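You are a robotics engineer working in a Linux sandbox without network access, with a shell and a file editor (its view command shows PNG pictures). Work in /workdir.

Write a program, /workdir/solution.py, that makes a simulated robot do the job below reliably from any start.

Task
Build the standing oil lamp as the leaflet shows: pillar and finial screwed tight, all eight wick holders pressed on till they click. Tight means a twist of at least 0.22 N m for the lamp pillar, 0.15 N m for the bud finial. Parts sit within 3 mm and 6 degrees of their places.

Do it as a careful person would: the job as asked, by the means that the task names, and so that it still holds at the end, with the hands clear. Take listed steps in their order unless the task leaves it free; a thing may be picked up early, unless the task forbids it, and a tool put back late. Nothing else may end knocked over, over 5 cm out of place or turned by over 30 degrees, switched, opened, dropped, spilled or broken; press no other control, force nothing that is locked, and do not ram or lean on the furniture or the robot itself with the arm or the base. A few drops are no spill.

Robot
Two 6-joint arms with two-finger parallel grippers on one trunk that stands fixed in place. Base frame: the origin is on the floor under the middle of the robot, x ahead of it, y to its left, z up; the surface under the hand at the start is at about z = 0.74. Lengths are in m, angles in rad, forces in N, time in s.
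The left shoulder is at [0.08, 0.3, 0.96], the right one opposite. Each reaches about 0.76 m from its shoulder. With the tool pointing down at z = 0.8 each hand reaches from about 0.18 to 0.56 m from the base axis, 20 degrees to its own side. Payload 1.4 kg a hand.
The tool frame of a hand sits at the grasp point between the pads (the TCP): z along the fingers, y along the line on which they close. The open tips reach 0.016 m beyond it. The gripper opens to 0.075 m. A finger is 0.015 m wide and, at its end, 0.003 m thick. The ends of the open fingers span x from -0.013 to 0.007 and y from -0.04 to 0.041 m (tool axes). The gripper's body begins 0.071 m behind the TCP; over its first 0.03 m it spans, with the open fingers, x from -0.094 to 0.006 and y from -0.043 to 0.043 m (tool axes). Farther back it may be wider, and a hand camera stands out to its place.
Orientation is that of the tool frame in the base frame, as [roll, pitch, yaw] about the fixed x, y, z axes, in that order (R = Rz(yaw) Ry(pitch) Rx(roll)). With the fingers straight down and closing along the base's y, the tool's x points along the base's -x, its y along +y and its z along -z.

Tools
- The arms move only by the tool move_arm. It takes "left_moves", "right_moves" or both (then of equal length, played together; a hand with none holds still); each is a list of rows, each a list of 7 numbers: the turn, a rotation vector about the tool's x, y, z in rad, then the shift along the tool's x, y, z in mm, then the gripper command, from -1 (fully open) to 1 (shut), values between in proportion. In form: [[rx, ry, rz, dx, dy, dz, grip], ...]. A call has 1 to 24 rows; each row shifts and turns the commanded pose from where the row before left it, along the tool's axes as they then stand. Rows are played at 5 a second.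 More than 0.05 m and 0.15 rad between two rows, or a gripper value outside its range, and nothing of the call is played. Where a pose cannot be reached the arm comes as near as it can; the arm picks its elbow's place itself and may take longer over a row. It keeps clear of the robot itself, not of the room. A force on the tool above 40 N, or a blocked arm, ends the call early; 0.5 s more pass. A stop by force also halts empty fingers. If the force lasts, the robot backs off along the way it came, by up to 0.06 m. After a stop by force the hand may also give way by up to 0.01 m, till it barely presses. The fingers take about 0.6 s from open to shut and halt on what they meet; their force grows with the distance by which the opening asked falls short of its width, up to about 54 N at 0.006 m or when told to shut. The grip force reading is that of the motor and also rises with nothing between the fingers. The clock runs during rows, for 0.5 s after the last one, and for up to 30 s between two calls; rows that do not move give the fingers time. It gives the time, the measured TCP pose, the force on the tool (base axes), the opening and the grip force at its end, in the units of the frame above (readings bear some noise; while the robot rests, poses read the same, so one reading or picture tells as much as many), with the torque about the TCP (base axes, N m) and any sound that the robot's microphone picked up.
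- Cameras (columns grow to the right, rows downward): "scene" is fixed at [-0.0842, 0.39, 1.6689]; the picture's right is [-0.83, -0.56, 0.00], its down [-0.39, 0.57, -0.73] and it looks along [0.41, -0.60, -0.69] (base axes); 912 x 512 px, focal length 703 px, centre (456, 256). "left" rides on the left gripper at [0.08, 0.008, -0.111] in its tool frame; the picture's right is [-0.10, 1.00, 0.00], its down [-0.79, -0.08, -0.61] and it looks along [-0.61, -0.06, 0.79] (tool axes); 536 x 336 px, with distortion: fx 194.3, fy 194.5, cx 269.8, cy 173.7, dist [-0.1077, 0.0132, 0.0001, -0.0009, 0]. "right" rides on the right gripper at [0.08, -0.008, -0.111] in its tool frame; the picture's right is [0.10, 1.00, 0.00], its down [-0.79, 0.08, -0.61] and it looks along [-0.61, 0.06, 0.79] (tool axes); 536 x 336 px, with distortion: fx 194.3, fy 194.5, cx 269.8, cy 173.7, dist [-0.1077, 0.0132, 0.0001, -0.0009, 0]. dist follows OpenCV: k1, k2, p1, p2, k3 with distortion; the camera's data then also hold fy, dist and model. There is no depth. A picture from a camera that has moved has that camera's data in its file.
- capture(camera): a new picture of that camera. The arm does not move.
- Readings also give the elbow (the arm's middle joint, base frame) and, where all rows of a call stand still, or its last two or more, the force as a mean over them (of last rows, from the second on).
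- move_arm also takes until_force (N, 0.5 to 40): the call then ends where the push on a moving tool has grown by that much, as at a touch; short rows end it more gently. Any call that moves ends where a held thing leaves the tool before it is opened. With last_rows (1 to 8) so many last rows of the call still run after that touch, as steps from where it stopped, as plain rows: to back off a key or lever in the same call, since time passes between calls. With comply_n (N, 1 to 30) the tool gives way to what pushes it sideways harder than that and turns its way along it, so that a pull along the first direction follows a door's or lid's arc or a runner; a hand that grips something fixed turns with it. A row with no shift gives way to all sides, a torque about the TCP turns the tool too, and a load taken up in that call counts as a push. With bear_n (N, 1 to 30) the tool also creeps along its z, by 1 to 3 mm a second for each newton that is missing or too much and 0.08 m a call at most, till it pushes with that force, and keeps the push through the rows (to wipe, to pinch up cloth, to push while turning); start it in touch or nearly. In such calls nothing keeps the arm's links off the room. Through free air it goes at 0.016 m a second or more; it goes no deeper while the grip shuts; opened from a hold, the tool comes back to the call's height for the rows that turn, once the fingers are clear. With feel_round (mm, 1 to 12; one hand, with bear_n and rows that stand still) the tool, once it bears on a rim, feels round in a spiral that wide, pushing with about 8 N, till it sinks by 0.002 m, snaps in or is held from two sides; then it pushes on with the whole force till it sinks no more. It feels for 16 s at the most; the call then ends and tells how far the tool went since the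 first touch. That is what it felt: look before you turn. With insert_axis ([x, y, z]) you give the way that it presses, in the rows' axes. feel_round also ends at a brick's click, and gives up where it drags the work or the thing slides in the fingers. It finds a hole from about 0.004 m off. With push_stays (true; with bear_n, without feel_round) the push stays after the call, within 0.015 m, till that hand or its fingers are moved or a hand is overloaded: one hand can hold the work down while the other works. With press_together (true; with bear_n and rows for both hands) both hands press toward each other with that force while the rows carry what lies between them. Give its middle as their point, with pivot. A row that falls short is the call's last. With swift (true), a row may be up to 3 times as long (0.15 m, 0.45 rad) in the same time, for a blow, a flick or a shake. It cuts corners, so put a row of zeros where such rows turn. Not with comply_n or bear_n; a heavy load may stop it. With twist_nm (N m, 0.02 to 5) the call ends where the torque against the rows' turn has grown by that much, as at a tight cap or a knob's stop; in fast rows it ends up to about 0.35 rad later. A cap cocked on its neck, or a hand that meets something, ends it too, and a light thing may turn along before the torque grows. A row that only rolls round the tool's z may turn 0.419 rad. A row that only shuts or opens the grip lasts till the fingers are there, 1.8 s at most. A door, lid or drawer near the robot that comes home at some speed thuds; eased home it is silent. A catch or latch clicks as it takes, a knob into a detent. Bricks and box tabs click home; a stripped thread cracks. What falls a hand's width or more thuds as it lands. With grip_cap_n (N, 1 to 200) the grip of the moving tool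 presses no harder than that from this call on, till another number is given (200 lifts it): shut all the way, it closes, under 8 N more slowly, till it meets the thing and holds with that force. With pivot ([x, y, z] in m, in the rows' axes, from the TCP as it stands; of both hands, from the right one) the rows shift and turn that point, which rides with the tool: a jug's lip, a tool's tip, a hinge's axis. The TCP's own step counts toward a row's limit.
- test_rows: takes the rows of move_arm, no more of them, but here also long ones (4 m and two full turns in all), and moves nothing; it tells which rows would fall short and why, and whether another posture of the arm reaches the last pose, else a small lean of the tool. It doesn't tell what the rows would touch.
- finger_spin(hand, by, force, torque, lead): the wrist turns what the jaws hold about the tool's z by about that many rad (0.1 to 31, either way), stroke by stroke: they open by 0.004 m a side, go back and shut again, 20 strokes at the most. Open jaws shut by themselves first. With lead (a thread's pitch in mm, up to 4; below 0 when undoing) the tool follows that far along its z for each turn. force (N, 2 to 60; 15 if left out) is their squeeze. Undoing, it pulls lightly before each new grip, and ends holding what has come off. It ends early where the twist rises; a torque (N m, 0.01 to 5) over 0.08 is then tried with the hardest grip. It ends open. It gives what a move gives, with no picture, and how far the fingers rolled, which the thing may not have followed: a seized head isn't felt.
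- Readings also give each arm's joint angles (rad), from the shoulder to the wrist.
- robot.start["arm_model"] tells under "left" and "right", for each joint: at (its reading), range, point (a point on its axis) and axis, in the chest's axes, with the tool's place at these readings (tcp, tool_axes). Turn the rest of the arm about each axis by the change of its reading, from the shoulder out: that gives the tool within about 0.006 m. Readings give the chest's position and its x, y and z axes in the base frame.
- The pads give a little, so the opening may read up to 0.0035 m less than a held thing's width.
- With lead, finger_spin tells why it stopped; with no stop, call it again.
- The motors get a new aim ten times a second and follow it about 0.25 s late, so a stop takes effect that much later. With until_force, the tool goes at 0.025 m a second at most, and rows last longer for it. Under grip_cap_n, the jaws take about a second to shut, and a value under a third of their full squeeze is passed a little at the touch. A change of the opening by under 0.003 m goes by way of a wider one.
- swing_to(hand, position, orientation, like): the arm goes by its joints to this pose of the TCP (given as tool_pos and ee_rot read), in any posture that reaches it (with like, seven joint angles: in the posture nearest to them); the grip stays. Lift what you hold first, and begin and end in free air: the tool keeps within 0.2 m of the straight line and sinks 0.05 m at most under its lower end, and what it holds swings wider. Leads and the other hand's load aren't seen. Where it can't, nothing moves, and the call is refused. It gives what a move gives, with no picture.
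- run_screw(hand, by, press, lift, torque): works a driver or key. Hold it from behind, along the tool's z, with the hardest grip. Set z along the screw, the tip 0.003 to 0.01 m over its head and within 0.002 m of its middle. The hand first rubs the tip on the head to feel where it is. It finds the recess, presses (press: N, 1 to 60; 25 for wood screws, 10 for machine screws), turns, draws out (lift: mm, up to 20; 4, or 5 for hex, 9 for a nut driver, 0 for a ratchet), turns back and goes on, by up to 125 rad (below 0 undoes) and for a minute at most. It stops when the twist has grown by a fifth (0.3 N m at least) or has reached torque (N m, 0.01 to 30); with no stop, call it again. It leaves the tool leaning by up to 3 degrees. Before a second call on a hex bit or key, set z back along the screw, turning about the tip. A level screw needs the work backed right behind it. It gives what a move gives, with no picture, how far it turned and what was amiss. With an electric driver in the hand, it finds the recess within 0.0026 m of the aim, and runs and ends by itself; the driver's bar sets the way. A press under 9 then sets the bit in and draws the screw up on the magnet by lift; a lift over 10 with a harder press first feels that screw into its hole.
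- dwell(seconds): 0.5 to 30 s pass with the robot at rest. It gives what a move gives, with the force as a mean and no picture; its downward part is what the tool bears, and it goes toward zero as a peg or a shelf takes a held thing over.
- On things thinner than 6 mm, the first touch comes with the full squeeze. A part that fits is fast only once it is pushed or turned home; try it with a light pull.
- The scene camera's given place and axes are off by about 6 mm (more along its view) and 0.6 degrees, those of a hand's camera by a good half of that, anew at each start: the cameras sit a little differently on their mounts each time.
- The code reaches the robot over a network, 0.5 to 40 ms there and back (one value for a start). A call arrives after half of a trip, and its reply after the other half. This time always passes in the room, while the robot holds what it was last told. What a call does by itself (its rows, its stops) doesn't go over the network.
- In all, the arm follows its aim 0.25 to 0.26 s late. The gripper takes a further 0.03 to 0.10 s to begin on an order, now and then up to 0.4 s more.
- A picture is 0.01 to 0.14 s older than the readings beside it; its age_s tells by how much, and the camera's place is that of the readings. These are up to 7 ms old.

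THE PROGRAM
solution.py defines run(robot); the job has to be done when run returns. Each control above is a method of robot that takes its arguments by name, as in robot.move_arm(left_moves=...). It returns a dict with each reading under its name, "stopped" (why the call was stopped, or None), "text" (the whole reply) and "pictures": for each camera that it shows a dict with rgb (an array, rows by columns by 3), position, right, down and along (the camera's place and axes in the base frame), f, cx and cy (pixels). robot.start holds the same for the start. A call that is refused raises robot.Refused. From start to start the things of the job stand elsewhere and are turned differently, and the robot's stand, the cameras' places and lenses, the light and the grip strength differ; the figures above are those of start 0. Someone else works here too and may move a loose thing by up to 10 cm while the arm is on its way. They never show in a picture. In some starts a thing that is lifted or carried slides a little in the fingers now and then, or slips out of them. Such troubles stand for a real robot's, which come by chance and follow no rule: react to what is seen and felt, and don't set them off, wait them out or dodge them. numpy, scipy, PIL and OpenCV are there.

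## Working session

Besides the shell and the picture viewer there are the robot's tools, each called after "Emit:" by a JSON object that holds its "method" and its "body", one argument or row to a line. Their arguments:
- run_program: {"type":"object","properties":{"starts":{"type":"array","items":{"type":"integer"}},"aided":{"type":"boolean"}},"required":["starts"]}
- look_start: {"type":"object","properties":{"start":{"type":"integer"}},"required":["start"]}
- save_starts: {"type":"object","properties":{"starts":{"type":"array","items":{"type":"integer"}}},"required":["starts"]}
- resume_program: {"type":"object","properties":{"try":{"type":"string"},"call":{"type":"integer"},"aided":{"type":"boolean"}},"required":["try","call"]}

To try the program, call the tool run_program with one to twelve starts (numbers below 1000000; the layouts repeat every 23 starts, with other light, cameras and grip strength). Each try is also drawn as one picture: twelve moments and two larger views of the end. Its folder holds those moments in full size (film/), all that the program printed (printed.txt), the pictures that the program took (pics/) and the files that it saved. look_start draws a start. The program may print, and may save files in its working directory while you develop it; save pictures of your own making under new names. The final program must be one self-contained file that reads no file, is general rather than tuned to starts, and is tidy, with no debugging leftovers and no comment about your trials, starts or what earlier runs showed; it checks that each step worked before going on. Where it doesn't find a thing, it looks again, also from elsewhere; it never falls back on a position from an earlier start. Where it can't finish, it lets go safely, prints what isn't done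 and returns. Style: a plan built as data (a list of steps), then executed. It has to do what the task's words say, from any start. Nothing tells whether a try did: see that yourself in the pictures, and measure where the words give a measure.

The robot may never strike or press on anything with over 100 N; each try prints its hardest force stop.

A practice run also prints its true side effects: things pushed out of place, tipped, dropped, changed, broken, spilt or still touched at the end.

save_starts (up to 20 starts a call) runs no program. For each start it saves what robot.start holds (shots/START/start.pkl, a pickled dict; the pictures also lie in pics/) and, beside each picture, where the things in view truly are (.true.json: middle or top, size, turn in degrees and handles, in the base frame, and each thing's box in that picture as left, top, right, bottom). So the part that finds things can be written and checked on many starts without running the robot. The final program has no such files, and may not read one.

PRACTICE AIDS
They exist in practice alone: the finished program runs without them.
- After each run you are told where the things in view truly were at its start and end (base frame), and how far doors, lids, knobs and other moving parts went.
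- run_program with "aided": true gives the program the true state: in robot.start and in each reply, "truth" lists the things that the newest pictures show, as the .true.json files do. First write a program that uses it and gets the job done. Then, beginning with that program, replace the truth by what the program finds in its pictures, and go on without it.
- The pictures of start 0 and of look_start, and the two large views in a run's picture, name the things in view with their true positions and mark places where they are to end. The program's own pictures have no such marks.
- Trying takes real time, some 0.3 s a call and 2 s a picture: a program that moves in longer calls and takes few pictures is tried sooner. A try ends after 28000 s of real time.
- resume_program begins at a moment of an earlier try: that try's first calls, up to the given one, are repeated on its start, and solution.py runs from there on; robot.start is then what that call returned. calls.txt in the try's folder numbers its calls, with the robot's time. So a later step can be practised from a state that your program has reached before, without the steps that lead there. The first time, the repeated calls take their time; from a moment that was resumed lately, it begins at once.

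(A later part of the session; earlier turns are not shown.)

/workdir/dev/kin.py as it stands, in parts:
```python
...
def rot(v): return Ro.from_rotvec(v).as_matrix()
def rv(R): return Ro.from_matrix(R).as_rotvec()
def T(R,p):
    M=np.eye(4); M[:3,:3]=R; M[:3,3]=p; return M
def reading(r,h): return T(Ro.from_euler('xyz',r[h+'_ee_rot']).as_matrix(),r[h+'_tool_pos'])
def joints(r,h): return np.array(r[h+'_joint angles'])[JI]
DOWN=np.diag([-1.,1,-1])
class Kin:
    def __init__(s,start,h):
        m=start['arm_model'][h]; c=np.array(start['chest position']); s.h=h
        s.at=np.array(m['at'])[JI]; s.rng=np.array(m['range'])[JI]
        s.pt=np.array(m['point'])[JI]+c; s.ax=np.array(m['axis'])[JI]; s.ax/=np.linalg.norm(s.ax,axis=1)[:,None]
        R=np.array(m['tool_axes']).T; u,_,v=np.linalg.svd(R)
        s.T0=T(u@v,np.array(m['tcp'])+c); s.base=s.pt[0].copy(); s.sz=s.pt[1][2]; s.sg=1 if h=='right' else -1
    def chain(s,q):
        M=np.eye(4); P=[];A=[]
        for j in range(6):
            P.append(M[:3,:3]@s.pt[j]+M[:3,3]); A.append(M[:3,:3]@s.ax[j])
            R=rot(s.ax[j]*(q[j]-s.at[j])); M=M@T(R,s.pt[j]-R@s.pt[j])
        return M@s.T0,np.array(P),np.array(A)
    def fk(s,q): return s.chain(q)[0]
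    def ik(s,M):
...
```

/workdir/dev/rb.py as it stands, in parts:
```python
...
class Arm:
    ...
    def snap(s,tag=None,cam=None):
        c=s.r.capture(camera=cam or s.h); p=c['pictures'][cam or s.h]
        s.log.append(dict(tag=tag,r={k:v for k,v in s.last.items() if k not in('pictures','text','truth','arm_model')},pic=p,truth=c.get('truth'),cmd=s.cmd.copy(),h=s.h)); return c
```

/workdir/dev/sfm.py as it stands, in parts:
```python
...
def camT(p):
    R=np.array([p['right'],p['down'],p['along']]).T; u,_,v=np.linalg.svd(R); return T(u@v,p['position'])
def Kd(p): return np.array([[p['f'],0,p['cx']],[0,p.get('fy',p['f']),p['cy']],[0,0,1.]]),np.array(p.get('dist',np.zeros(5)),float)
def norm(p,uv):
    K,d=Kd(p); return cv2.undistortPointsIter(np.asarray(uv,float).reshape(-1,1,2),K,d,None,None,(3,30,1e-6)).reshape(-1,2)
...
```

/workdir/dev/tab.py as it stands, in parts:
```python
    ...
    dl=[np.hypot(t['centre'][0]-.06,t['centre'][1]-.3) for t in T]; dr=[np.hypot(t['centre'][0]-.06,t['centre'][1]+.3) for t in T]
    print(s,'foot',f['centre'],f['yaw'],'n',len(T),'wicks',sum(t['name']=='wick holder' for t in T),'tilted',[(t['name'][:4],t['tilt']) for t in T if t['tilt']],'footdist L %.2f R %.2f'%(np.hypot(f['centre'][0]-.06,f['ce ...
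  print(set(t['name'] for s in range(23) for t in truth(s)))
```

```bash
cd /workdir; cat > dev/fit1.py <<'E'
import sys,pickle,numpy as np
from kin import *
from sfm import camT
from scipy.optimize import least_squares
np.set_printoptions(precision=3,suppress=True,linewidth=170)
def grav(k,q):
    M,P,A=k.chain(q); W=M[:3,3]-M[:3,:3]@np.array([.044,0,.1663])
    ms=[(1.4,(P[1]+P[2])/2,1),(1.0,(P[2]+P[3])/2,2),(.45,W*.7+.3*P[3],3),(.4,W+M[:3,2]*.02,4),(.5,W+M[:3,2]*.08,5)]
    t=np.zeros(6)
    for m,c,j in ms:
        for i in range(j+1): t[i]+=A[i]@np.cross(c-P[i],[0,0,-9.81*m])
    return t
for run in sys.argv[1:]:
    st,log=pickle.load(open(run+'/log.pkl','rb')); C,X,cnt,_,_=pickle.load(open(run+'/sfm.pkl','rb')); k=Kin(st,'right')
    Q=np.array([joints(l['r'],'right') for l in log]); C0=np.array([camT(l['pic']) for l in log]); G=np.array([grav(k,q) for q in Q])
    Qc=np.array([k.ik(l['cmd']) for l in log]); dirn=np.sign(np.diff(Qc,axis=0,prepend=Qc[:1]))
    for i,l in enumerate(log):
        if l['tag']=='back':
            N=l['cmd'].copy(); N[1,3]+=.03 if log[i-1]['tag']!='back' else -.03; dirn[i]=np.sign(Qc[i]-k.ik(N))
    ok=np.nonzero(cnt>60)[0]; F0=np.array([np.linalg.inv(k.fk(q))@c for q,c in zip(Q,C0)])
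    def res(x,fe):
        o=[]; S=T(rot(x[:3]),x[3:6]); Mo=T(rot(x[7:10]),x[10:13]); 
        for i in ok:
            dq=np.r_[0,x[13:17],0]
            for n,(j,f) in enumerate(fe): dq[j]+=x[17+n]*f[i]
            P=k.fk(Q[i]+dq)@F0[i]@Mo; D=C[i].copy(); D[:3,3]=(D[:3,3]-[.3,-.3,1])*(1+x[6])+[.3,-.3,1]; D=S@D
            o.append(np.r_[(D[:3,3]-P[:3,3])*1000,rv(D[:3,:3]@P[:3,:3].T)*300])
        return np.array(o)
    sets={'off':[], 'grav':[(j,G[:,j]) for j in(1,2,3,4)]}
    sets['grav+sgn']=sets['grav']+[(j,np.tanh(G[:,j]/.03)) for j in(3,4)]
    sets['grav+dir']=sets['grav']+[(j,dirn[:,j]) for j in range(6)]
    sets['grav+gain']=sets['grav']+[(j,Q[:,j]-Q[:,j].mean()) for j in range(6)]
    sets['all']=sets['grav+sgn']+sets['grav+dir'][4:]+sets['grav+gain'][4:]
    for nm,fe in sets.items():
        s=least_squares(lambda x:res(x,fe).ravel(),np.zeros(17+len(fe)),loss='soft_l1',f_scale=.5,max_nfev=12); r=res(s.x,fe)
        print(nm,'mad mm',1.48*np.median(abs(r[:,:3]),0),'deg',np.degrees(1.48*np.median(abs(r[:,3:]),0)/300),'\n    scale %.4f'%s.x[6],'mount',np.degrees(s.x[7:10]),s.x[10:13]*1e3,'off',np.degrees(s.x[13:17]),'\n    fe',np.degrees(s.x[17:]))
    for i,l in enumerate(log):
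        if l['tag']=='back' and log[i-1]['tag']=='back':
            d=lambda C:np.r_[(C[i][:3,3]-C[i-1][:3,3])*1e3,np.degrees(rv(C[i][:3,:3]@C[i-1][:3,:3].T))]
            print('back true',d(C),'read',d(C0))
E
time python3 dev/fit1.py runs/005_start0 runs/005_start8
```

```text
off mad mm [0.902 0.723 1.049] deg [0.184 0.228 0.124] 
    scale 0.0201 mount [-0.104  2.799 -3.323] [-7.205 -0.974 -3.519] off [-0.013 -0.936 -1.521 -0.457] 
    fe []
grav mad mm [0.399 0.442 0.682] deg [0.077 0.126 0.117] 
    scale 0.0228 mount [-0.118  2.686 -3.213] [-8.013 -1.595 -3.526] off [ 0.009 -0.146 -3.126 -0.463] 
    fe [0.036 0.134 0.425 1.576]
grav+sgn mad mm [0.433 0.497 0.584] deg [0.072 0.1   0.117] 
    scale 0.0229 mount [-0.124  2.704 -3.206] [-7.969 -1.512 -3.534] off [ 0.011 -0.119 -3.079 -0.442] 
    fe [0.037 0.121 0.188 0.759 0.084 0.108]
grav+dir mad mm [0.496 0.409 0.664] deg [0.089 0.124 0.122] 
    scale 0.0229 mount [-0.128  2.699 -3.269] [-8.054 -1.876 -3.22 ] off [ 0.025 -0.174 -3.119 -0.511] 
    fe [ 0.039  0.13   0.368  1.474 -0.037 -0.024 -0.008 -0.016 -0.068 -0.044]
grav+gain mad mm [1.241 0.632 0.519] deg [0.097 0.186 0.122] 
    scale 0.0176 mount [-0.165  2.686 -3.035] [-7.744 -1.171 -3.801] off [-0.193 -0.091 -0.522 -0.379] 
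    fe [ 0.028 -0.345  0.253  0.226 -0.075  0.104 -0.05  -0.504 -0.491 -0.156]
all mad mm [2.04  0.98  0.581] deg [0.287 0.203 0.106] 
    scale 0.0163 mount [-0.187  2.435 -2.625] [-7.898 -0.962 -3.942] off [-0.195 -0.045 -0.367 -0.257] 
    fe [ 0.041 -0.327  0.088  0.016  0.068  0.239 -0.008 -0.072 -0.075 -0.124 -0.053 -0.051 -0.079  0.145 -0.053 -0.38  -0.029 -0.125]
back true [-0.795 -3.328  0.846  0.407 -0.762  1.053] read [-1.    -3.2    0.5    0.335 -0.63   0.977]
back true [-1.694 -3.308  0.854  0.136 -0.751  1.035] read [-1.5   -2.8    0.4    0.091 -0.67   0.92 ]
back true [ 1.168 -1.627 -0.498  0.103  0.469  1.003] read [ 0.7   -1.2   -0.1    0.082  0.424  0.979]
back true [-0.132 -2.318 -0.809  0.21   0.03   1.143] read [-0.5   -2.1   -0.8    0.219  0.091  1.101]
back true [-1.369 -0.514  0.459  0.057  0.425  1.003] read [-1.2    0.1    0.5    0.109  0.415  0.98 ]
off mad mm [0.541 0.631 0.678] deg [0.227 0.184 0.131] 
    scale 0.0006 mount [-0.012  0.56  -0.861] [-0.111  5.326  0.129] off [ 0.679  0.138  0.586 -0.144] 
    fe []
grav mad mm [0.358 0.582 0.64 ] deg [0.109 0.13  0.14 ] 
    scale 0.0006 mount [-0.012  0.54  -0.902] [-0.126  4.55   1.267] off [ 0.459 -0.104  0.459 -0.167] 
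    fe [0.036 0.087 0.721 1.199]
grav+sgn mad mm [0.371 0.542 0.55 ] deg [0.095 0.082 0.142] 
    scale 0.0009 mount [-0.051  0.548 -0.937] [-0.119  4.406  1.393] off [ 0.559 -0.002  0.605 -0.185] 
    fe [0.036 0.043 0.388 0.616 0.116 0.146]
grav+dir mad mm [0.389 0.485 0.645] deg [0.109 0.107 0.109] 
    scale -0.0003 mount [-0.012  0.539 -0.931] [-0.136  4.585  1.348] off [ 0.403 -0.104  0.423 -0.224] 
    fe [ 0.049  0.098  0.645  0.461 -0.055 -0.062 -0.036 -0.047 -0.124 -0.074]
grav+gain mad mm [0.378 0.575 0.489] deg [0.083 0.086 0.118] 
    scale 0.0007 mount [ 0.011  0.545 -0.882] [-0.043  4.152  1.329] off [ 1.505 -0.289  0.34  -0.163] 
    fe [-0.125  0.112  0.983  1.763 -0.029  1.154  0.068  0.385  0.146 -0.114]
all mad mm [0.433 0.466 0.5  ] deg [0.065 0.047 0.113] 
    scale 0.0003 mount [-0.025  0.575 -0.883] [-0.078  4.312  1.492] off [ 1.133 -0.15   0.417 -0.149] 
    fe [-0.072  0.094  0.493  1.247  0.109  0.069 -0.067 -0.038 -0.007 -0.065 -0.051 -0.063  0.065  0.827 -0.012  0.343  0.262 -0.043]
back true [ 0.634 -4.132  0.091  0.401 -0.881  0.912] read [ 0.2   -3.    -0.1    0.334 -0.705  0.995]
back true [ 2.991 -4.693  0.207  0.633 -0.099  0.723] read [ 1.5   -1.9   -0.2    0.293 -0.15   0.978]
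back true [ 0.85  -3.884 -1.137  0.453  0.583  0.971] read [ 2.    -2.5   -0.1    0.344  0.473  1.024]
back true [ 0.284 -2.642 -0.5   -0.229 -0.407  0.941] read [ 0.4   -2.    -0.2   -0.21  -0.389  0.97 ]
back true [ 1.219 -2.037 -0.987 -0.117 -0.329  0.877] read [ 1.3   -1.2   -1.    -0.149 -0.324  1.013]
real	0m25.677s
user	0m31.444s
sys	0m0.129s
```

```bash
cd /workdir; cat > dev/t2.py <<'E'
import sys,pickle,cv2,numpy as np
from sfm import *
o=[]
for run,i in (('runs/005_start0',4),('runs/005_start8',13)):
    st,log=pickle.load(open(run+'/log.pkl','rb')); C,X,cnt,obs,e=pickle.load(open(run+'/sfm.pkl','rb'))
    p=log[i]['pic']; im=cv2.resize(p['rgb'][...,::-1],None,fx=1.5,fy=1.5); K,d=Kd(p); m=obs[:,0]==i
    uv=cv2.projectPoints(np.c_[obs[m,2:],np.ones(m.sum())],np.zeros(3),np.zeros(3),K,d)[0][:,0]
    for u,ee in zip(uv,e[m]): cv2.circle(im,(int(u[0]*1.5),int(u[1]*1.5)),3,(0,0,255) if ee<.7 else (255,0,0),1)
    g=np.log(p['rgb'].astype(np.float32)[...,1:].mean(2)+5); hp=cv2.GaussianBlur(g,(0,0),.9)-cv2.GaussianBlur(g,(0,0),4)
    o.append(np.hstack([im,cv2.cvtColor(cv2.resize(np.clip(128+hp*3000,0,255).astype(np.uint8),None,fx=1.5,fy=1.5),cv2.COLOR_GRAY2BGR)]))
cv2.imwrite('view/a.png',np.vstack(o))
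E
python3 dev/t2.py
```

```text
(no output)
```

View /workdir/view/a.png

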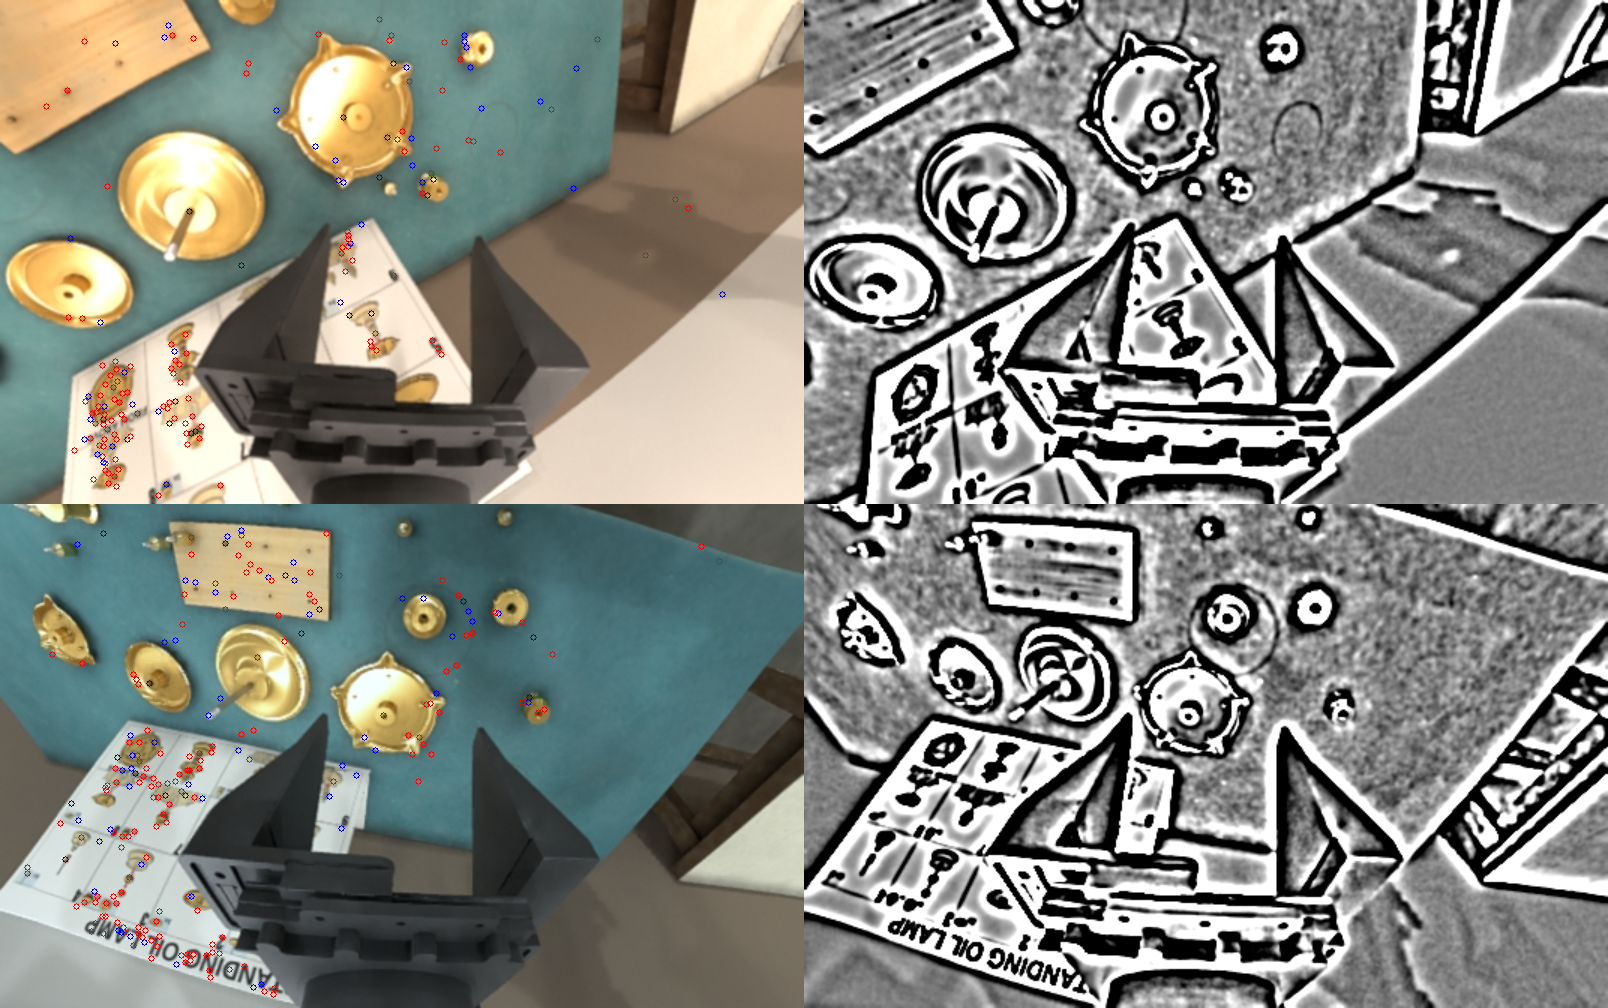

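```bash
cd /workdir; cat > dev/t3.py <<'E'
import sys,pickle,cv2,numpy as np
from sfm import *
def proj(p,C,X):
    x=(X-C[:3,3])@C[:3,:3]; z=np.maximum(x[...,2],1e-3); a=x[...,0]/z; b=x[...,1]/z; r=a*a+b*b; k1,k2,p1,p2,_=p['dist']; s=1+k1*r+k2*r*r
    u=p['f']*(a*s+2*p1*a*b+p2*(r+2*a*a))+p['cx']; v=p['fy']*(b*s+p1*(r+2*b*b)+2*p2*a*b)+p['cy']
    u[r>4]=-9; return u,v,z
o=[]
for run in ('runs/005_start0','runs/005_start8'):
    st,log=pickle.load(open(run+'/log.pkl','rb')); C,X,cnt,obs,e=pickle.load(open(run+'/sfm.pkl','rb'))
    # table plane from teal points
    col=[]
    for k in range(len(X)):
        m=np.nonzero((obs[:,1]==k)&(e<.5))[0]
        if len(m)<5: col.append(False); continue
        i=int(obs[m[0],0]); u,v,_=proj(log[i]['pic'],C[i],X[k:k+1]); c=log[i]['pic']['rgb'][int(v[0])-3:int(v[0])+4,int(u[0])-3:int(u[0])+4].astype(float).reshape(-1,3); col.append(len(c)>0 and (c[:,2]>c[:,0]*1.05).all() and X[k,2]<.78)
    P=X[col]; w=np.ones(len(P))
    for _ in range(30):
        A=np.c_[P[:,:2],np.ones(len(P))]; pl=np.linalg.lstsq(A*w[:,None],P[:,2]*w,rcond=None)[0]; w=1/np.sqrt(1+((A@pl-P[:,2])/.001)**2)
    print(len(P),pl)
    gx,gy=np.meshgrid(np.arange(.15,.7,.0012),np.arange(-.8,.15,.0012),indexing='ij'); G=np.dstack([gx,gy,pl[0]*gx+pl[1]*gy+pl[2]]); S=0;W=0;O=[]
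    for i,l in enumerate(log):
        if cnt[i]<90: continue
        p=l['pic']; f=p['rgb'].astype(np.float32); b=cv2.GaussianBlur(f,(0,0),1); m=((b[...,2]>b[...,0]*1.15)&(b[...,1]>b[...,0]*1.15)).astype(np.uint8); m=cv2.erode(m,np.ones((7,7))).astype(np.float32)
        u,v,z=proj(p,C[i],G); u=u.astype(np.float32);v=v.astype(np.float32); g=cv2.remap(np.log(f.sum(2)+9),u,v,1); m=(cv2.remap(m,u,v,1)>.99)*(np.linalg.norm(G-C[i][:3,3],axis=2)<.42).astype(np.float32)
        nb=lambda s:cv2.GaussianBlur(g*m,(0,0),s)/(cv2.GaussianBlur(m,(0,0),s)+1e-6)
        h=np.clip(nb(1)-nb(3.5),-.02,.02)*m; S=S+h; W=W+m; O.append((h,m))
    M=S/np.maximum(W,1)
    print([round(float(np.corrcoef(h[(m>0)&(W>8)],((S-h)/np.maximum(W-1,1))[(m>0)&(W>8)])[0,1]),2) for h,m in O[:25]])
    o.append(np.hstack([np.clip(128+a*10000,0,255).astype(np.uint8) for a in (M,O[3][0])]))
cv2.imwrite('view/a.png',np.vstack(o))
E
python3 dev/t3.py
```

```text
65 [-0.0379  0.004   0.7596]
[0.86, 0.81, 0.84, 0.78, 0.8, 0.82, 0.82, 0.8, 0.75, 0.79, 0.75, 0.86, 0.86, 0.87, 0.85, 0.79, 0.8, 0.75, 0.81, 0.81, 0.76, 0.75, 0.8, 0.8, 0.85]
106 [ 0.0023 -0.0047  0.736 ]
[0.8, 0.81, 0.86, 0.78, 0.77, 0.82, 0.76, 0.81, 0.8, 0.81, 0.81, 0.81, 0.84, 0.8, 0.8, 0.73, 0.82, 0.81, 0.75, 0.76, 0.81, 0.86, 0.82, 0.83, 0.84]
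```

View /workdir/view/a.png

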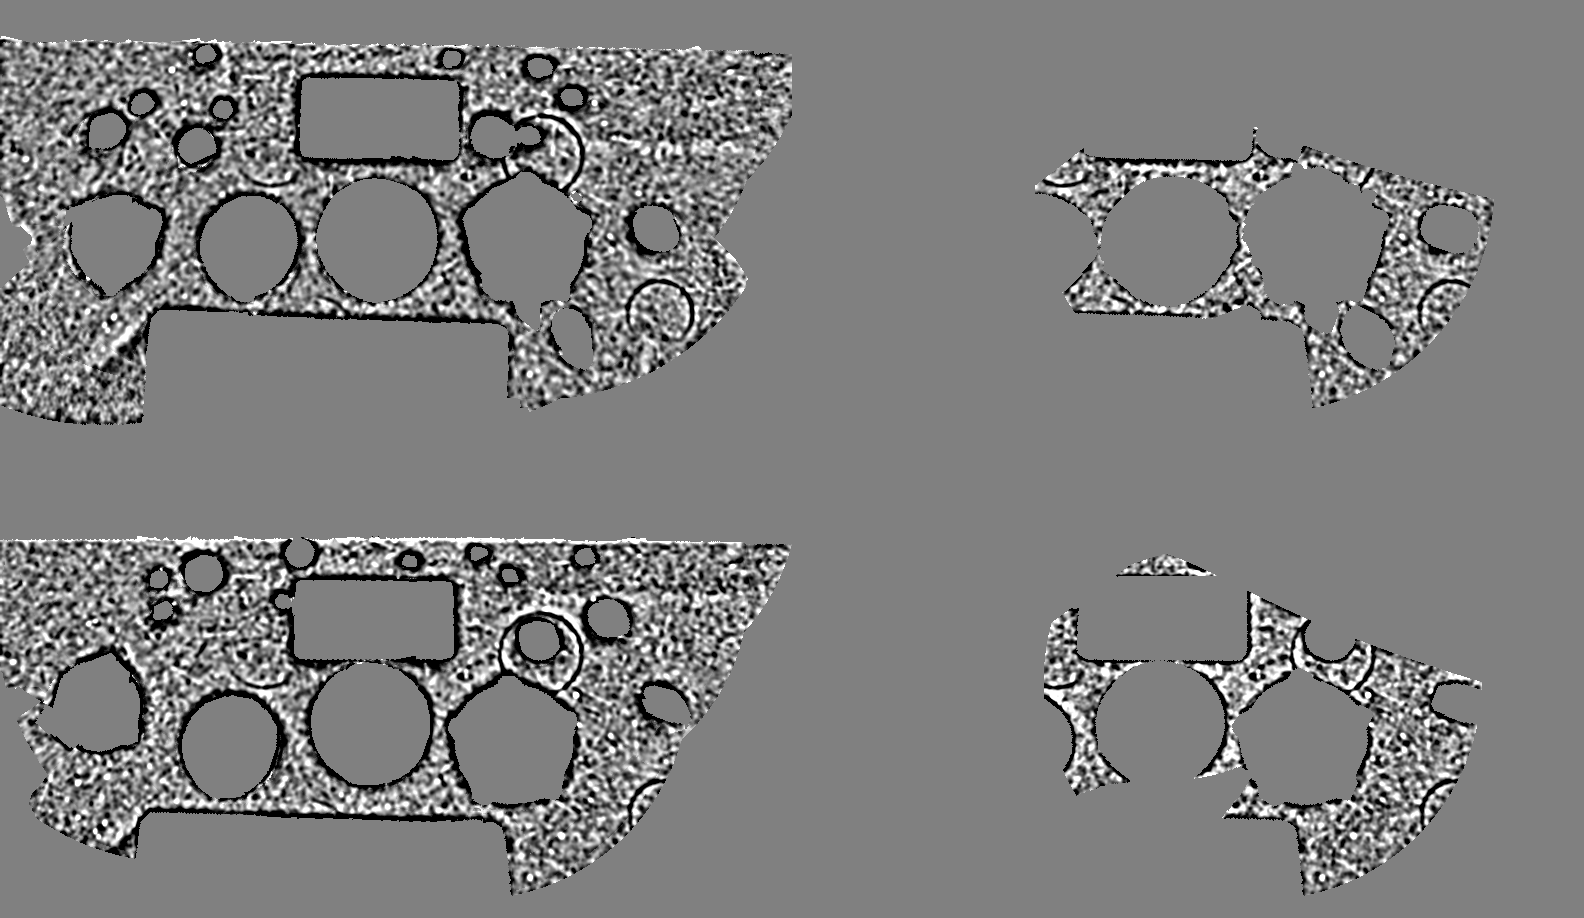

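```bash
cd /workdir; mkdir -p src; cat > src/a_base.py <<'E'
import cv2
import numpy as np
from scipy import ndimage
from scipy.spatial.transform import Rotation

MM = 1e-3
DEG = np.pi / 180
TABLE_Z = 0.74
UP = np.array([0.0, 0.0, 1.0])


# ---------------------------------------------------------------- geometry

def rot(vector):
    return cv2.Rodrigues(np.asarray(vector, float))[0]


def rotvec(matrix):
    return Rotation.from_matrix(matrix[:3, :3]).as_rotvec()


def pose(position=(0, 0, 0), axes=np.eye(3)):
    result = np.eye(4)
    result[:3, :3], result[:3, 3] = axes, position
    return result


def pose_from_axes(position, x, y, z):
    u, _, v = np.linalg.svd(np.array([x, y, z], float).T)
    return pose(position, u @ v)


def inverse(frame):
    return pose(-frame[:3, :3].T @ frame[:3, 3], frame[:3, :3].T)


def apply(frame, points):
    return np.asarray(points) @ frame[:3, :3].T + frame[:3, 3]


def shifted(frame, shift):
    return pose(frame[:3, 3] + shift, frame[:3, :3])


def raised(frame, height):
    return shifted(frame, UP * height)


def turn_about(point, vector):
    """The motion that turns space about a line through a point."""
    axes = rot(vector)
    return pose(point - axes @ point, axes)


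def between(a, b, share):
    axes = a[:3, :3] @ rot(share * rotvec(inverse(a) @ b))
    return pose(a[:3, 3] + share * (b[:3, 3] - a[:3, 3]), axes)


def unit(vectors):
    return vectors / (np.linalg.norm(vectors, axis=-1, keepdims=True) + 1e-12)


def length(vectors):
    return np.linalg.norm(vectors, axis=-1)


def wrap(angle, period=2 * np.pi):
    return (angle + period / 2) % period - period / 2


def heading(vector):
    return np.arctan2(vector[1], vector[0])


def along(angle):
    return np.array([np.cos(angle), np.sin(angle), 0.0])


def tool_axes(yaw, tilt=0.0, roll=0.0):
    """Fingers down with the gripper's body toward yaw, leaning toward yaw by tilt, rolled about the fingers."""
    return rot([0, 0, yaw]) @ rot([0, -tilt, 0]) @ np.diag([-1.0, 1.0, -1.0]) @ rot([0, 0, roll])


# ---------------------------------------------------------------- the arm as it really stands

class ArmModel:
    """Kinematics of one arm, and the errors between its readings and its true pose."""

    MOVING = [0, 1, 3, 4, 5, 6]
    UPPER, FORE, WRIST, CRANK, ELBOW_BEND = 0.264, 0.2522, 0.074, 0.02, 0.2402
    HAND = np.array([0.044, 0.0, 0.1663])
    # joint zeros (6), camera turn (3), camera shift (3), sag per N m (joints 2 to 5), play (joints 4 and 5)
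    PRIOR = np.r_[np.zeros(12), np.array([0.04, 0.08, 0.3, 0.6, 0.11, 0.12]) * DEG]
    SPREAD = np.r_[[3 * DEG] * 6, [0.35 * DEG] * 3, [4 * MM] * 3, np.array([0.03, 0.05, 0.2, 0.3, 0.05, 0.05]) * DEG]
    JITTER = np.array([0.08, 0.04, 0.05, 0.08, 0.12, 0.12]) * DEG

    def __init__(self, start, side):
        model, chest = start["arm_model"][side], np.array(start["chest position"])
        self.side, self.mirror = side, 1 if side == "right" else -1
        self.at = np.array(model["at"])[self.MOVING]
        self.limits = np.array(model["range"])[self.MOVING]
        self.points = np.array(model["point"])[self.MOVING] + chest
        self.axes = unit(np.array(model["axis"])[self.MOVING])
        self.home = pose_from_axes(model["tcp"] + chest, *model["tool_axes"])
        self.base = np.r_[self.points[0, :2], self.points[1, 2]]
        self.mount = inverse(self.read(start)) @ camera_pose(start["pictures"][side])
        self.errors = self.PRIOR.copy()

    def read(self, reply):
        axes = Rotation.from_euler("xyz", reply[self.side + "_ee_rot"]).as_matrix()
        return pose(reply[self.side + "_tool_pos"], axes)

    def angles(self, reply):
        return np.array(reply[self.side + "_joint angles"])[self.MOVING]

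    def chain(self, q):
        """The tool's pose, and a point and the axis of each joint."""
        frame, points, axes = np.eye(4), [], []
        for point, axis, angle in zip(self.points, self.axes, q - self.at):
            points.append(apply(frame, point))
            axes.append(frame[:3, :3] @ axis)
            frame = frame @ turn_about(point, axis * angle)
        return frame @ self.home, np.array(points), np.array(axes)

    def solve(self, tools):
        """Joint angles for tool poses, and how far they keep from the joints' limits (below 0: out of reach)."""
        tools = np.asarray(tools)
        wrist = tools[..., :3, 3] - tools[..., :3, :3] @ self.HAND - self.base
        bearing = np.arctan2(wrist[..., 1], wrist[..., 0])
        c, s = np.cos(bearing)[..., None], np.sin(bearing)[..., None]
        out = c * tools[..., 0, :3] + s * tools[..., 1, :3]
        side = c * tools[..., 1, :3] - s * tools[..., 0, :3]
        pitch = np.arctan2(out[..., 2], tools[..., 2, 2]) % (2 * np.pi)
        u = length(wrist[..., :2]) - self.CRANK - self.WRIST * np.sin(pitch)
        v = wrist[..., 2] - self.WRIST * np.cos(pitch)
        stretch = (u * u + v * v - self.UPPER ** 2 - self.FORE ** 2) / (2 * self.UPPER * self.FORE)
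        bend = np.arccos(np.clip(stretch, -1, 1))
        shoulder = np.arctan2(u, v) - np.arctan2(self.FORE * np.sin(bend), self.UPPER + self.FORE * np.cos(bend))
        elbow = bend + self.ELBOW_BEND
        q = np.stack([self.mirror * bearing, shoulder, elbow, pitch - shoulder - elbow,
                      np.pi / 2 - self.mirror * np.arcsin(np.clip(side[..., 2], -1, 1)),
                      self.mirror * np.arctan2(side[..., 0], side[..., 1])], -1)
        margin = np.minimum(q - self.limits[:, 0], self.limits[:, 1] - q).min(-1)
        return q, np.minimum(margin, np.where(stretch < 1, bend - 0.05, 0.95 - stretch))

    def error_terms(self, q):
        """How the error figures add up to each joint's error in this posture."""
        tool, points, axes = self.chain(q)
        wrist = apply(tool, -self.HAND)
        masses = [(1.4, (points[1] + points[2]) / 2), (1.0, (points[2] + points[3]) / 2),
                  (0.45, 0.7 * wrist + 0.3 * points[3]), (0.9, wrist + 0.053 * tool[:3, 2])]
        terms = np.zeros((6, len(self.PRIOR)))
        terms[:, :6] = np.eye(6)
        for j in range(1, 5):
            moment = sum(mass * (centre - points[j]) for mass, centre in masses[j - 1:])
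            torque = 9.81 * (axes[j, 1] * moment[0] - axes[j, 0] * moment[1])
            terms[j, 11 + j] = torque
            if j >= 3:
                terms[j, 13 + j] = np.tanh(torque / 0.03)
        return terms

    def correction(self, q, slack=0.0):
        """The motion that takes the pose as read to the true pose."""
        true = self.chain(q + self.error_terms(q) @ self.errors + slack)[0]
        return true @ inverse(self.chain(q)[0])

    def camera_in_tool(self):
        return self.mount @ pose(self.errors[9:12], rot(self.errors[6:9]))

    def twists(self, q, camera):
        """The camera's twist (turn, then shift at the origin) for each error figure and for each joint."""
        terms = self.error_terms(q)
        _, points, axes = self.chain(q + terms @ self.errors)
        joints = np.vstack([axes.T, np.cross(points, axes).T])
        figures = joints @ terms
        figures[:, 6:9] = np.vstack([camera[:3, :3], np.cross(camera[:3, 3], camera[:3, :3].T).T])
        figures[3:, 9:12] = camera[:3, :3]
        return figures, joints


# ---------------------------------------------------------------- pictures

def camera_pose(picture):
    return pose_from_axes(picture["position"], picture["right"], picture["down"], picture["along"])


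def blur(image, sigma):
    return cv2.GaussianBlur(image, (0, 0), sigma)


def sample(image, pixels, outside=0.0):
    """Bilinear values of an image at an array of pixels."""
    flat = np.asarray(pixels, np.float32).reshape(-1, 2)
    padded = np.zeros((len(flat) // 512 + 1, 512, 2), np.float32)
    padded.reshape(-1, 2)[:len(flat)] = flat
    values = cv2.remap(image, padded, None, cv2.INTER_LINEAR, borderValue=(outside,) * 4)
    return values.reshape(-1, *image.shape[2:])[:len(flat)].reshape(np.shape(pixels)[:-1] + image.shape[2:])


class View:
    """A picture with its camera's pose, sorted into table and other things by colour."""

    def __init__(self, picture, arm=None, reply=None):
        self.rgb = np.asarray(picture["rgb"]).astype(np.float32)
        self.focal = np.array([picture["f"], picture.get("fy", picture["f"])])
        self.centre = np.array([picture["cx"], picture["cy"]], float)
        self.dist = np.array(picture.get("dist", np.zeros(5)), float)
        self.given = self.camera = camera_pose(picture)
        self.arm, self.slack = arm, np.zeros(6)
        if arm:
            self.q, self.gap = arm.angles(reply), reply[arm.side + "_finger_gap"]
            self.place()
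        smooth = blur(self.rgb, 0.8) + 6
        red, green, blue = np.moveaxis(np.log(smooth), 2, 0)
        teal = (green - red > 0.15) & (blue - red > 0.1) & (green - blue > -0.12)
        self.teal_level = np.median((blue - red)[teal]) if teal.sum() > 200 else 0.35
        self.table = (blue - red > 0.45 * self.teal_level) & (green - red > 0.12) & (green - blue > -0.12)

    def place(self):
        """Put the camera where the arm's model says that it was."""
        arm = self.arm
        self.tool = arm.correction(self.q, self.slack) @ self.given @ inverse(arm.mount)
        self.camera = self.tool @ arm.camera_in_tool()

    @property
    def eye(self):
        return self.camera[:3, 3]

    def project(self, points):
        local = (points - self.eye) @ self.camera[:3, :3]
        x, y = np.moveaxis(local[..., :2] / np.maximum(local[..., 2:], 1e-4), -1, 0)
        k1, k2, p1, p2, _ = self.dist
        r2 = np.minimum(x * x + y * y, 6.0)
        scale = 1 + r2 * (k1 + k2 * r2)
        bent = [x * scale + 2 * p1 * x * y + p2 * (r2 + 2 * x * x), y * scale + p1 * (r2 + 2 * y * y) + 2 * p2 * x * y]
        return np.clip(np.stack(bent, -1) * self.focal + self.centre, -9e3, 9e3)

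    def inside(self, pixels, border=2):
        rows, columns = self.rgb.shape[:2]
        return np.all((pixels > border) & (pixels < np.array([columns, rows]) - 1 - border), -1)


# ---------------------------------------------------------------- the table's grain as a reference

class TableMap:
    """A mosaic of the table top's grain. Matching pictures by it calibrates the arms and places each picture."""

    CELL, ORIGIN, SHAPE = 1.25 * MM, np.array([-0.05, -1.0]), (800, 1400)
    HALF_PATCH, STRIDE = 18, 24

    def __init__(self):
        self.total = np.zeros(self.SHAPE, np.float32)
        self.weight = np.zeros(self.SHAPE, np.float32)

    @classmethod
    def points(cls, cells):
        xy = cls.ORIGIN + np.asarray(cells) * cls.CELL
        return np.concatenate([xy, np.full(xy.shape[:-1] + (1,), TABLE_Z)], -1)

    @classmethod
    def grain(cls, view):
        """The view's band-passed table grain seen from straight above, and the weight of each cell."""
        coarse = cls.points(np.moveaxis(np.mgrid[1.5:cls.SHAPE[0]:4, 1.5:cls.SHAPE[1]:4], 0, -1))
        pixels = cv2.resize(view.project(coarse).astype(np.float32), cls.SHAPE[::-1])
        distance = length(coarse - view.eye)
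        sharp = np.clip(1.25 - distance ** 1.5 / np.sqrt(view.eye[2] - TABLE_Z) / view.focal[0] / (3.2 * MM), 0, 1)
        clear = cv2.erode(view.table.astype(np.uint8), np.ones((7, 7)), borderValue=0).astype(np.float32)
        weight = (cv2.remap(clear, pixels, None, cv2.INTER_LINEAR) > 0.99) * cv2.resize(
            sharp.astype(np.float32), cls.SHAPE[::-1])
        mask = (weight > 0).astype(np.float32)
        shade = cv2.remap(blur(np.log(view.rgb.sum(2) + 9), 0.5), pixels, None, cv2.INTER_LINEAR) * mask
        fine, broad = (blur(shade, sigma) / (blur(mask, sigma) + 1e-6) for sigma in (1.0, 3.2))
        return np.clip(fine - broad, -0.015, 0.015) * mask, weight

    @classmethod
    def match(cls, first, second, reach):
        """Table points in the first grain picture, the same in the second, and how sure each pair is."""
        (a, mask_a), (b, mask_b) = [(image, (weight > 0).astype(np.float32)) for image, weight in (first, second)]
        half, steps = cls.HALF_PATCH, int(np.ceil(reach / cls.CELL)) + 1
        edge = half + steps
        cover = cv2.blur(mask_a * mask_b, (2 * half + 1,) * 2)[edge:-edge:cls.STRIDE, edge:-edge:cls.STRIDE]
        found = []
        for i, j in np.argwhere(cover > 0.4) * cls.STRIDE + edge:
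            patch = np.s_[i - half:i + half + 1, j - half:j + half + 1]
            window = np.s_[i - edge:i + edge + 1, j - edge:j + edge + 1]
            cross, own, other, area = (cv2.matchTemplate(big, small, cv2.TM_CCORR) for big, small in (
                (b[window], a[patch]), (mask_b[window], a[patch] ** 2),
                (b[window] ** 2, mask_a[patch]), (mask_b[window], mask_a[patch])))
            score = cross / np.sqrt(np.maximum(own * other, 1e-10)) * (area > 0.25 * a[patch].size)
            sure = score * np.sqrt(np.maximum(area, 0) / a[patch].size)
            u, v = np.unravel_index(sure.argmax(), sure.shape)
            if sure[u, v] < 0.33 or not (0 < u < 2 * steps and 0 < v < 2 * steps):
                continue
            fine = [np.clip((low - high) / (2 * min(low + high - 2 * top, -1e-6)), -1, 1)
                    for low, top, high in (score[u - 1:u + 2, v], score[u, v - 1:v + 2])]
            middle = np.argwhere(mask_a[patch] * mask_b[patch] > 0).mean(0) + (i - half, j - half)
            found.append([*middle, *(middle + (u - steps, v - steps) + fine), sure[u, v]])
        found = np.array(found).reshape(-1, 5)
        return cls.points(found[:, :2]), cls.points(found[:, 2:4]), found[:, 4]

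    @staticmethod
    def ground(view, local):
        """Where rays (as points in the camera's frame) meet the table, and how that moves with the camera's twist."""
        rays = local @ view.camera[:3, :3].T
        points = view.eye + rays * ((TABLE_Z - view.eye[2]) / rays[:, 2:])
        slide = np.zeros((len(rays), 2, 3))
        slide[:, 0, 0] = slide[:, 1, 1] = 1
        slide[:, :, 2] = -rays[:, :2] / rays[:, 2:]
        return points[:, :2], np.concatenate([np.cross(points[:, None], slide), slide], 2)

    def calibrate(self, views, reaches=(0.04, 0.025, 0.01, 0.004, 0.003)):
        """Fit the arms' errors so that all views agree on the grain. Returns how many matches agree."""
        agreeing = 0
        for reach in reaches:
            grains = [self.grain(view) for view in views]
            seen = [weight[::8, ::8] > 0 for _, weight in grains]
            links = []
            for i, view in enumerate(views):
                shared = [np.sum(seen[i] & seen[j]) for j in range(i)]
                for j in set(np.argsort(shared)[-4:]) | set(range(max(i - 2, 0), i)):
                    a, b, sure = self.match(grains[i], grains[j], reach)
                    if len(sure) >= 4:
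                        links.append((i, j, apply(inverse(view.camera), a), apply(inverse(views[j].camera), b), sure))
            agreeing = self._adjust(views, links, reach)
        self.total[:], self.weight[:] = 0, 0
        for view in views:
            self.add(self.grain(view))
        return agreeing

    def _adjust(self, views, links, reach):
        arms = list({view.arm.side: view.arm for view in views}.values())
        count = len(ArmModel.PRIOR)
        spread = np.r_[np.tile(ArmModel.SPREAD, len(arms)), np.tile(ArmModel.JITTER, len(views))]
        agreeing = 0
        for scale in np.geomspace(reach / 2, max(reach / 16, 0.5 * MM), 10):
            twists = np.zeros((len(views), 6, len(spread)))
            for i, view in enumerate(views):
                first, own = count * arms.index(view.arm), count * len(arms) + 6 * i
                twists[i, :, first:first + count], twists[i, :, own:own + 6] = view.arm.twists(view.q, view.camera)
            offset = np.concatenate([arm.errors - arm.PRIOR for arm in arms] + [view.slack for view in views])
            normal, pull, agreeing = np.diag(spread ** -2), offset / spread ** 2, 0
            for i, j, a, b, sure in links:
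                (here, move_a), (there, move_b) = self.ground(views[i], a), self.ground(views[j], b)
                miss = length(here - there)
                weight = np.repeat(sure ** 2 / (1 + (miss / scale) ** 2) ** 2 / (1.5 * scale) ** 2, 2)
                move, both = np.concatenate([move_a, -move_b], 2).reshape(-1, 12), np.vstack([twists[i], twists[j]])
                normal += both.T @ ((move.T * weight) @ move) @ both
                pull += both.T @ ((move.T * weight) @ (here - there).ravel())
                agreeing += np.sum(miss < MM)
            step = -np.linalg.solve(normal, pull)
            for k, arm in enumerate(arms):
                arm.errors = arm.errors + step[count * k:count * (k + 1)]
            for view, change in zip(views, step[count * len(arms):].reshape(-1, 6)):
                view.slack = view.slack + change
                view.place()
        return agreeing

    def add(self, grain):
        self.total += grain[0] * grain[1] ** 2
        self.weight += grain[1] ** 2

    def register(self, view):
        """Correct a hand camera's pose by the mosaic, and add the picture to it. True if they matched."""
        mosaic = (self.total / (self.weight + 1e-6), self.weight)
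        a, b, sure = self.match(self.grain(view), mosaic, 5 * MM)
        local, spread, miss = apply(inverse(view.camera), a), 1.5 * ArmModel.JITTER, np.zeros(0)
        for scale in np.geomspace(3 * MM, 0.5 * MM, 8) if len(sure) >= 6 else ():
            here, move = self.ground(view, local)
            miss = length(here - b[:, :2])
            weight = np.repeat(sure ** 2 / (1 + (miss / scale) ** 2) ** 2 / scale ** 2, 2)
            move = move.reshape(-1, 6) @ view.arm.twists(view.q, view.camera)[1]
            view.slack = view.slack - np.linalg.solve(
                (move.T * weight) @ move + np.diag(spread ** -2),
                (move.T * weight) @ (here - b[:, :2]).ravel() + view.slack / spread ** 2)
            view.place()
        view.matches = int(np.sum(miss < MM))
        if view.matches < 6:
            view.slack = np.zeros(6)
            view.place()
            return False
        self.add(self.grain(view))
        return True
E
cat > dev/t4.py <<'E'
import sys,pickle,time
sys.path.insert(0,'src')
from a_base import *
np.set_printoptions(precision=2,suppress=True,linewidth=170)
def show(a): e=a.errors; print('  off',e[:6]/DEG,'mrot',e[6:9]/DEG,'mtr',e[9:12]/MM,'sag',e[12:]/DEG)
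for run in sys.argv[1:]:
    st,log=pickle.load(open(run+'/log.pkl','rb'))
    for idx in (range(0,10),range(14,24),range(28,38),range(0,45)):
        arm=ArmModel(st,'right'); V=[View(log[i]['pic'],arm,log[i]['r']) for i in idx]; tm=TableMap(); t=time.time()
        n=tm.calibrate(V); print(n,'t %.1f'%(time.time()-t)); show(arm)
        D=[];t=time.time()
        for i in range(46,66):
            v=View(log[i]['pic'],arm,log[i]['r']); p=v.tool[:3,3].copy(); ok=tm.register(v); D.append(np.r_[(v.tool[:3,3]-p)/MM,v.slack/DEG,v.matches])
        print('  reg rms',np.sqrt(np.mean(np.square(D),0)),'min',min(d[-1] for d in D),'t %.2f'%((time.time()-t)/20))
    pickle.dump(arm.errors,open(run+'/errors.pkl','wb'))
E
time python3 dev/t4.py runs/005_start0 runs/005_start8
```

```text
1395 t 12.3
  off [ 0.03 -0.47 -0.02 -2.86 -0.32 -3.93] mrot [-0.29  0.29  0.14] mtr [ 0.99 -1.66 -4.94] sag [0.05 0.08 0.2  0.53 0.1  0.09]
  reg rms [  0.55   0.37   0.32   0.06   0.03   0.04   0.08   0.11   0.09 118.14] min 50.0 t 0.29
1404 t 11.9
  off [-0.   -0.68  0.04 -2.86 -0.42 -4.13] mrot [-0.16  0.16  0.03] mtr [ 1.   -1.43 -3.84] sag [0.06 0.08 0.34 0.51 0.11 0.07]
  reg rms [  0.58   0.55   0.2    0.08   0.03   0.03   0.09   0.13   0.08 119.76] min 48.0 t 0.27
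1287 t 10.9
  off [ 0.01 -0.8   0.23 -2.9  -0.39 -3.93] mrot [-0.18  0.17  0.05] mtr [ 0.83 -1.33 -4.12] sag [0.05 0.07 0.11 0.5  0.07 0.12]
  reg rms [  0.43   0.53   0.28   0.07   0.03   0.03   0.06   0.13   0.08 122.85] min 44.0 t 0.27
14783 t 92.8
  off [-0.03 -0.77  0.22 -3.06 -0.43 -3.98] mrot [-0.17  0.21  0.02] mtr [ 0.85 -1.06 -4.51] sag [0.06 0.09 0.2  0.43 0.06 0.05]
  reg rms [  0.39   0.46   0.24   0.06   0.03   0.03   0.06   0.14   0.08 127.11] min 50.0 t 0.22
1402 t 10.7
  off [ 0.02  0.05 -0.01  0.45 -0.05 -0.78] mrot [-0.11  0.11  0.02] mtr [ 1.69  5.13 -1.24] sag [0.04 0.08 0.45 0.47 0.13 0.07]
  reg rms [  0.69   0.53   0.53   0.09   0.04   0.07   0.11   0.13   0.09 104.76] min 48.0 t 0.21
2093 t 13.4
  off [-0.01 -0.32 -0.13  0.66 -0.14 -0.99] mrot [-0.05 -0.08 -0.13] mtr [1.92 4.47 1.34] sag [0.06 0.09 0.34 0.48 0.12 0.03]
  reg rms [  0.61   0.69   0.32   0.08   0.03   0.03   0.08   0.22   0.09 109.81] min 48.0 t 0.20
1175 t 9.5
  off [-0.01 -0.19 -0.2   0.48 -0.36 -0.71] mrot [ 0.09 -0.16 -0.19] mtr [ 2.46  4.51 -0.73] sag [0.04 0.09 0.23 0.45 0.13 0.11]
  reg rms [  0.45   0.84   0.29   0.09   0.04   0.03   0.05   0.19   0.12 109.35] min 26.0 t 0.21
14574 t 89.6
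  off [ 0.04 -0.34 -0.13  0.55 -0.11 -0.85] mrot [-0.03  0.02 -0.09] mtr [1.56 4.96 0.63] sag [0.05 0.11 0.24 0.46 0.11 0.03]
  reg rms [  0.5    0.61   0.31   0.08   0.03   0.03   0.06   0.19   0.08 116.16] min 54.0 t 0.23
real	4m50.542s
user	4m42.037s
sys	0m5.423s
```

```bash
cd /workdir; cat > dev/hb.py <<'E'
import sys,pickle,time
sys.path.insert(0,'/workdir/src')
from a_base import *
np.set_printoptions(precision=2,suppress=True,linewidth=170)
class H:
    def __init__(s,robot,side,errors=None):
        s.r=robot; s.side=side; s.m=ArmModel(robot.start,side); s.cmd=s.m.read(robot.start); s.g=-1; s.last=robot.start; s.log=[]
        if errors is not None: s.m.errors=errors
    def toread(s,M):
        q,_=s.m.solve(M); N=inverse(s.m.correction(q))@M; q,mg=s.m.solve(N); return inverse(s.m.correction(q))@M
    def margin(s,M): return s.m.solve(s.toread(M))[1]
    def true(s): return s.m.correction(s.m.angles(s.last))@s.m.read(s.last)
    def rows(s,B,step=.04,astep=.14):
        A=s.cmd; n=int(max(1,np.ceil(length(B[:3,3]-A[:3,3])/step),np.ceil(length(rotvec(inverse(A)@B))/astep))); o=[]
        for i in range(n):
            D=inverse(between(A,B,i/n))@between(A,B,(i+1)/n); o.append([float(x) for x in (*rotvec(D),*(D[:3,3]/MM),s.g)])
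        s.cmd=B.copy(); return o
    def play(s,rows,**kw):
        while rows:
            s.last=s.r.move_arm(**{s.side+'_moves':rows[:24]},**kw); rows=rows[24:]
            if s.last['stopped']: print('stopped:',s.last['stopped']); break
        return s.last
    def go(s,*Ms,rest=3,step=.04,**kw):
        rows=[]
        for M in Ms: rows+=s.rows(s.toread(M),step)
        return s.play(rows+[[0,0,0,0,0,0,s.g]]*rest,**kw)
    def err(s,M):
        P=s.true(); return np.r_[(P[:3,3]-M[:3,3])/MM,rotvec(P@inverse(M))/DEG]
    def grip(s,g,**kw):
        s.g=g; return s.go(rest=4,**kw)
    def snap(s,tag=None):
        c=s.r.capture(camera=s.side); p=c['pictures'][s.side]; s.truth=c.get('truth')
        s.log.append(dict(tag=tag,r={k:v for k,v in s.last.items() if k not in('pictures','text','truth','arm_model')},pic=p,truth=c.get('truth'),h=s.side)); return c
    def F(s): return np.array(s.last[s.side+'_wrist_force']),np.array(s.last[s.side+'_wrist_torque'])
E
cat > solution.py <<'E'
import sys; sys.path.insert(0,'/workdir/dev')
from hb import *
def run(robot):
    T=robot.start['truth']; st=0 if abs(T[0]['centre'][0]-.44)<.002 else 8
    h=H(robot,'right',pickle.load(open(f'/workdir/runs/005_start{st}/errors.pkl','rb')))
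    def clear(M):
        pts=apply(M,[[0,y,.016] for y in(-.04,0,.04)]+[[x,y,z] for x in(0,-.05,-.094) for y in(-.06,0,.06) for z in(-.07,-.1)]+[[.08,0,-.111],[.04,0,-.13],[0,.05,-.03],[0,-.05,-.03]])
        if pts[:,0].max()>T[0]['centre'][0]+.12: return False
        for t in T:
            d=length(pts[:,:2]-t['centre'][:2])
            if 'foot' in t['name']: bad=((d<.08)&(pts[:,2]<.785))|((d<.035)&(pts[:,2]<.88))
            else: bad=(d<t['size'][0]/2+.025)&(pts[:,2]<t['foot_top_z'][1]+.012)
            if bad.any(): return False
        return pts[:,2].min()>.758
    seen=set()
    for t in T:
        if t['name'] in seen and t['name']!='wick holder': continue
        if t['name']=='wick holder' and len([x for x in h.log if x['tag'][0]==t['name']])>=6: continue
        seen.add(t['name']); c=np.array(t['centre']); az=heading(c-h.m.base); big=t['size'][0]>.06 or t['size'][2]>.1
        for tilt,loc in ((0,(.06,0,.02)),(.6,(.03,0,-.02 if not big else 0.01)),(.7,(-.005,0,.02))):
            best=None
            for up in np.arange(0,.12,.005):
                for dy in (0,.3,-.3,.6,-.6,1,-1,1.4,-1.4):
                    R=tool_axes(az+dy,tilt); M=pose(c-R@np.array(loc)+UP*up,R)
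                    if h.margin(M)>.05 and h.margin(pose(np.r_[M[:2,3],.93],R))>.03 and all(clear(raised(M,u)) for u in np.arange(0,.13,.015)): best=M; break
                if best is not None: break
            if best is None: continue
            P=h.true(); h.go(pose(np.r_[P[:2,3],.93],P[:3,:3]),pose(np.r_[best[:2,3],.93],best[:3,:3]),best); h.snap((t['name'],t['centre'],t['yaw']))
    P=h.true(); h.go(pose(np.r_[P[:2,3],.93],P[:3,:3]))
    for g in (-1,-.5,0,.5,1): h.grip(g); h.go(); h.snap(('grip',g,0)); print(g,h.last['right_finger_gap'],h.last['right_grip_force'])
    h.g=-1
    rng=np.random.default_rng(0)
    for k in range(8):
        M=pose([rng.uniform(.3,.42),rng.uniform(-.45,-.15),rng.uniform(.9,.98)],tool_axes(rng.uniform(-1,1)))
        h.go(M); print('plain',h.err(M))
        if k%2:
            q=h.m.solve(h.cmd)[0]; C=h.cmd.copy(); F0=h.m.chain(q)[0]; rows=[]
            for a in (1,1,-.8,-.8,.6,.6,-.45,-.45,.3,.3,-.15,-.15,0):
                rows+=h.rows(h.m.chain(q+a*np.array([.5,.5,.6,1.3,1.3,1.3])*DEG)[0]@inverse(F0)@C)
            h.play(rows+[[0,0,0,0,0,0,-1]]*2); print('  dither',h.err(M))
        else:
            for i in range(4):
                E=h.toread(M)@inverse(h.m.read(h.last)); h.play(h.rows(E@h.cmd)+[[0,0,0,0,0,0,-1]]*2); print('  corr',h.err(M))
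    pickle.dump((robot.start,h.log),open('log.pkl','wb'))
E
```

```text
(no output)
```

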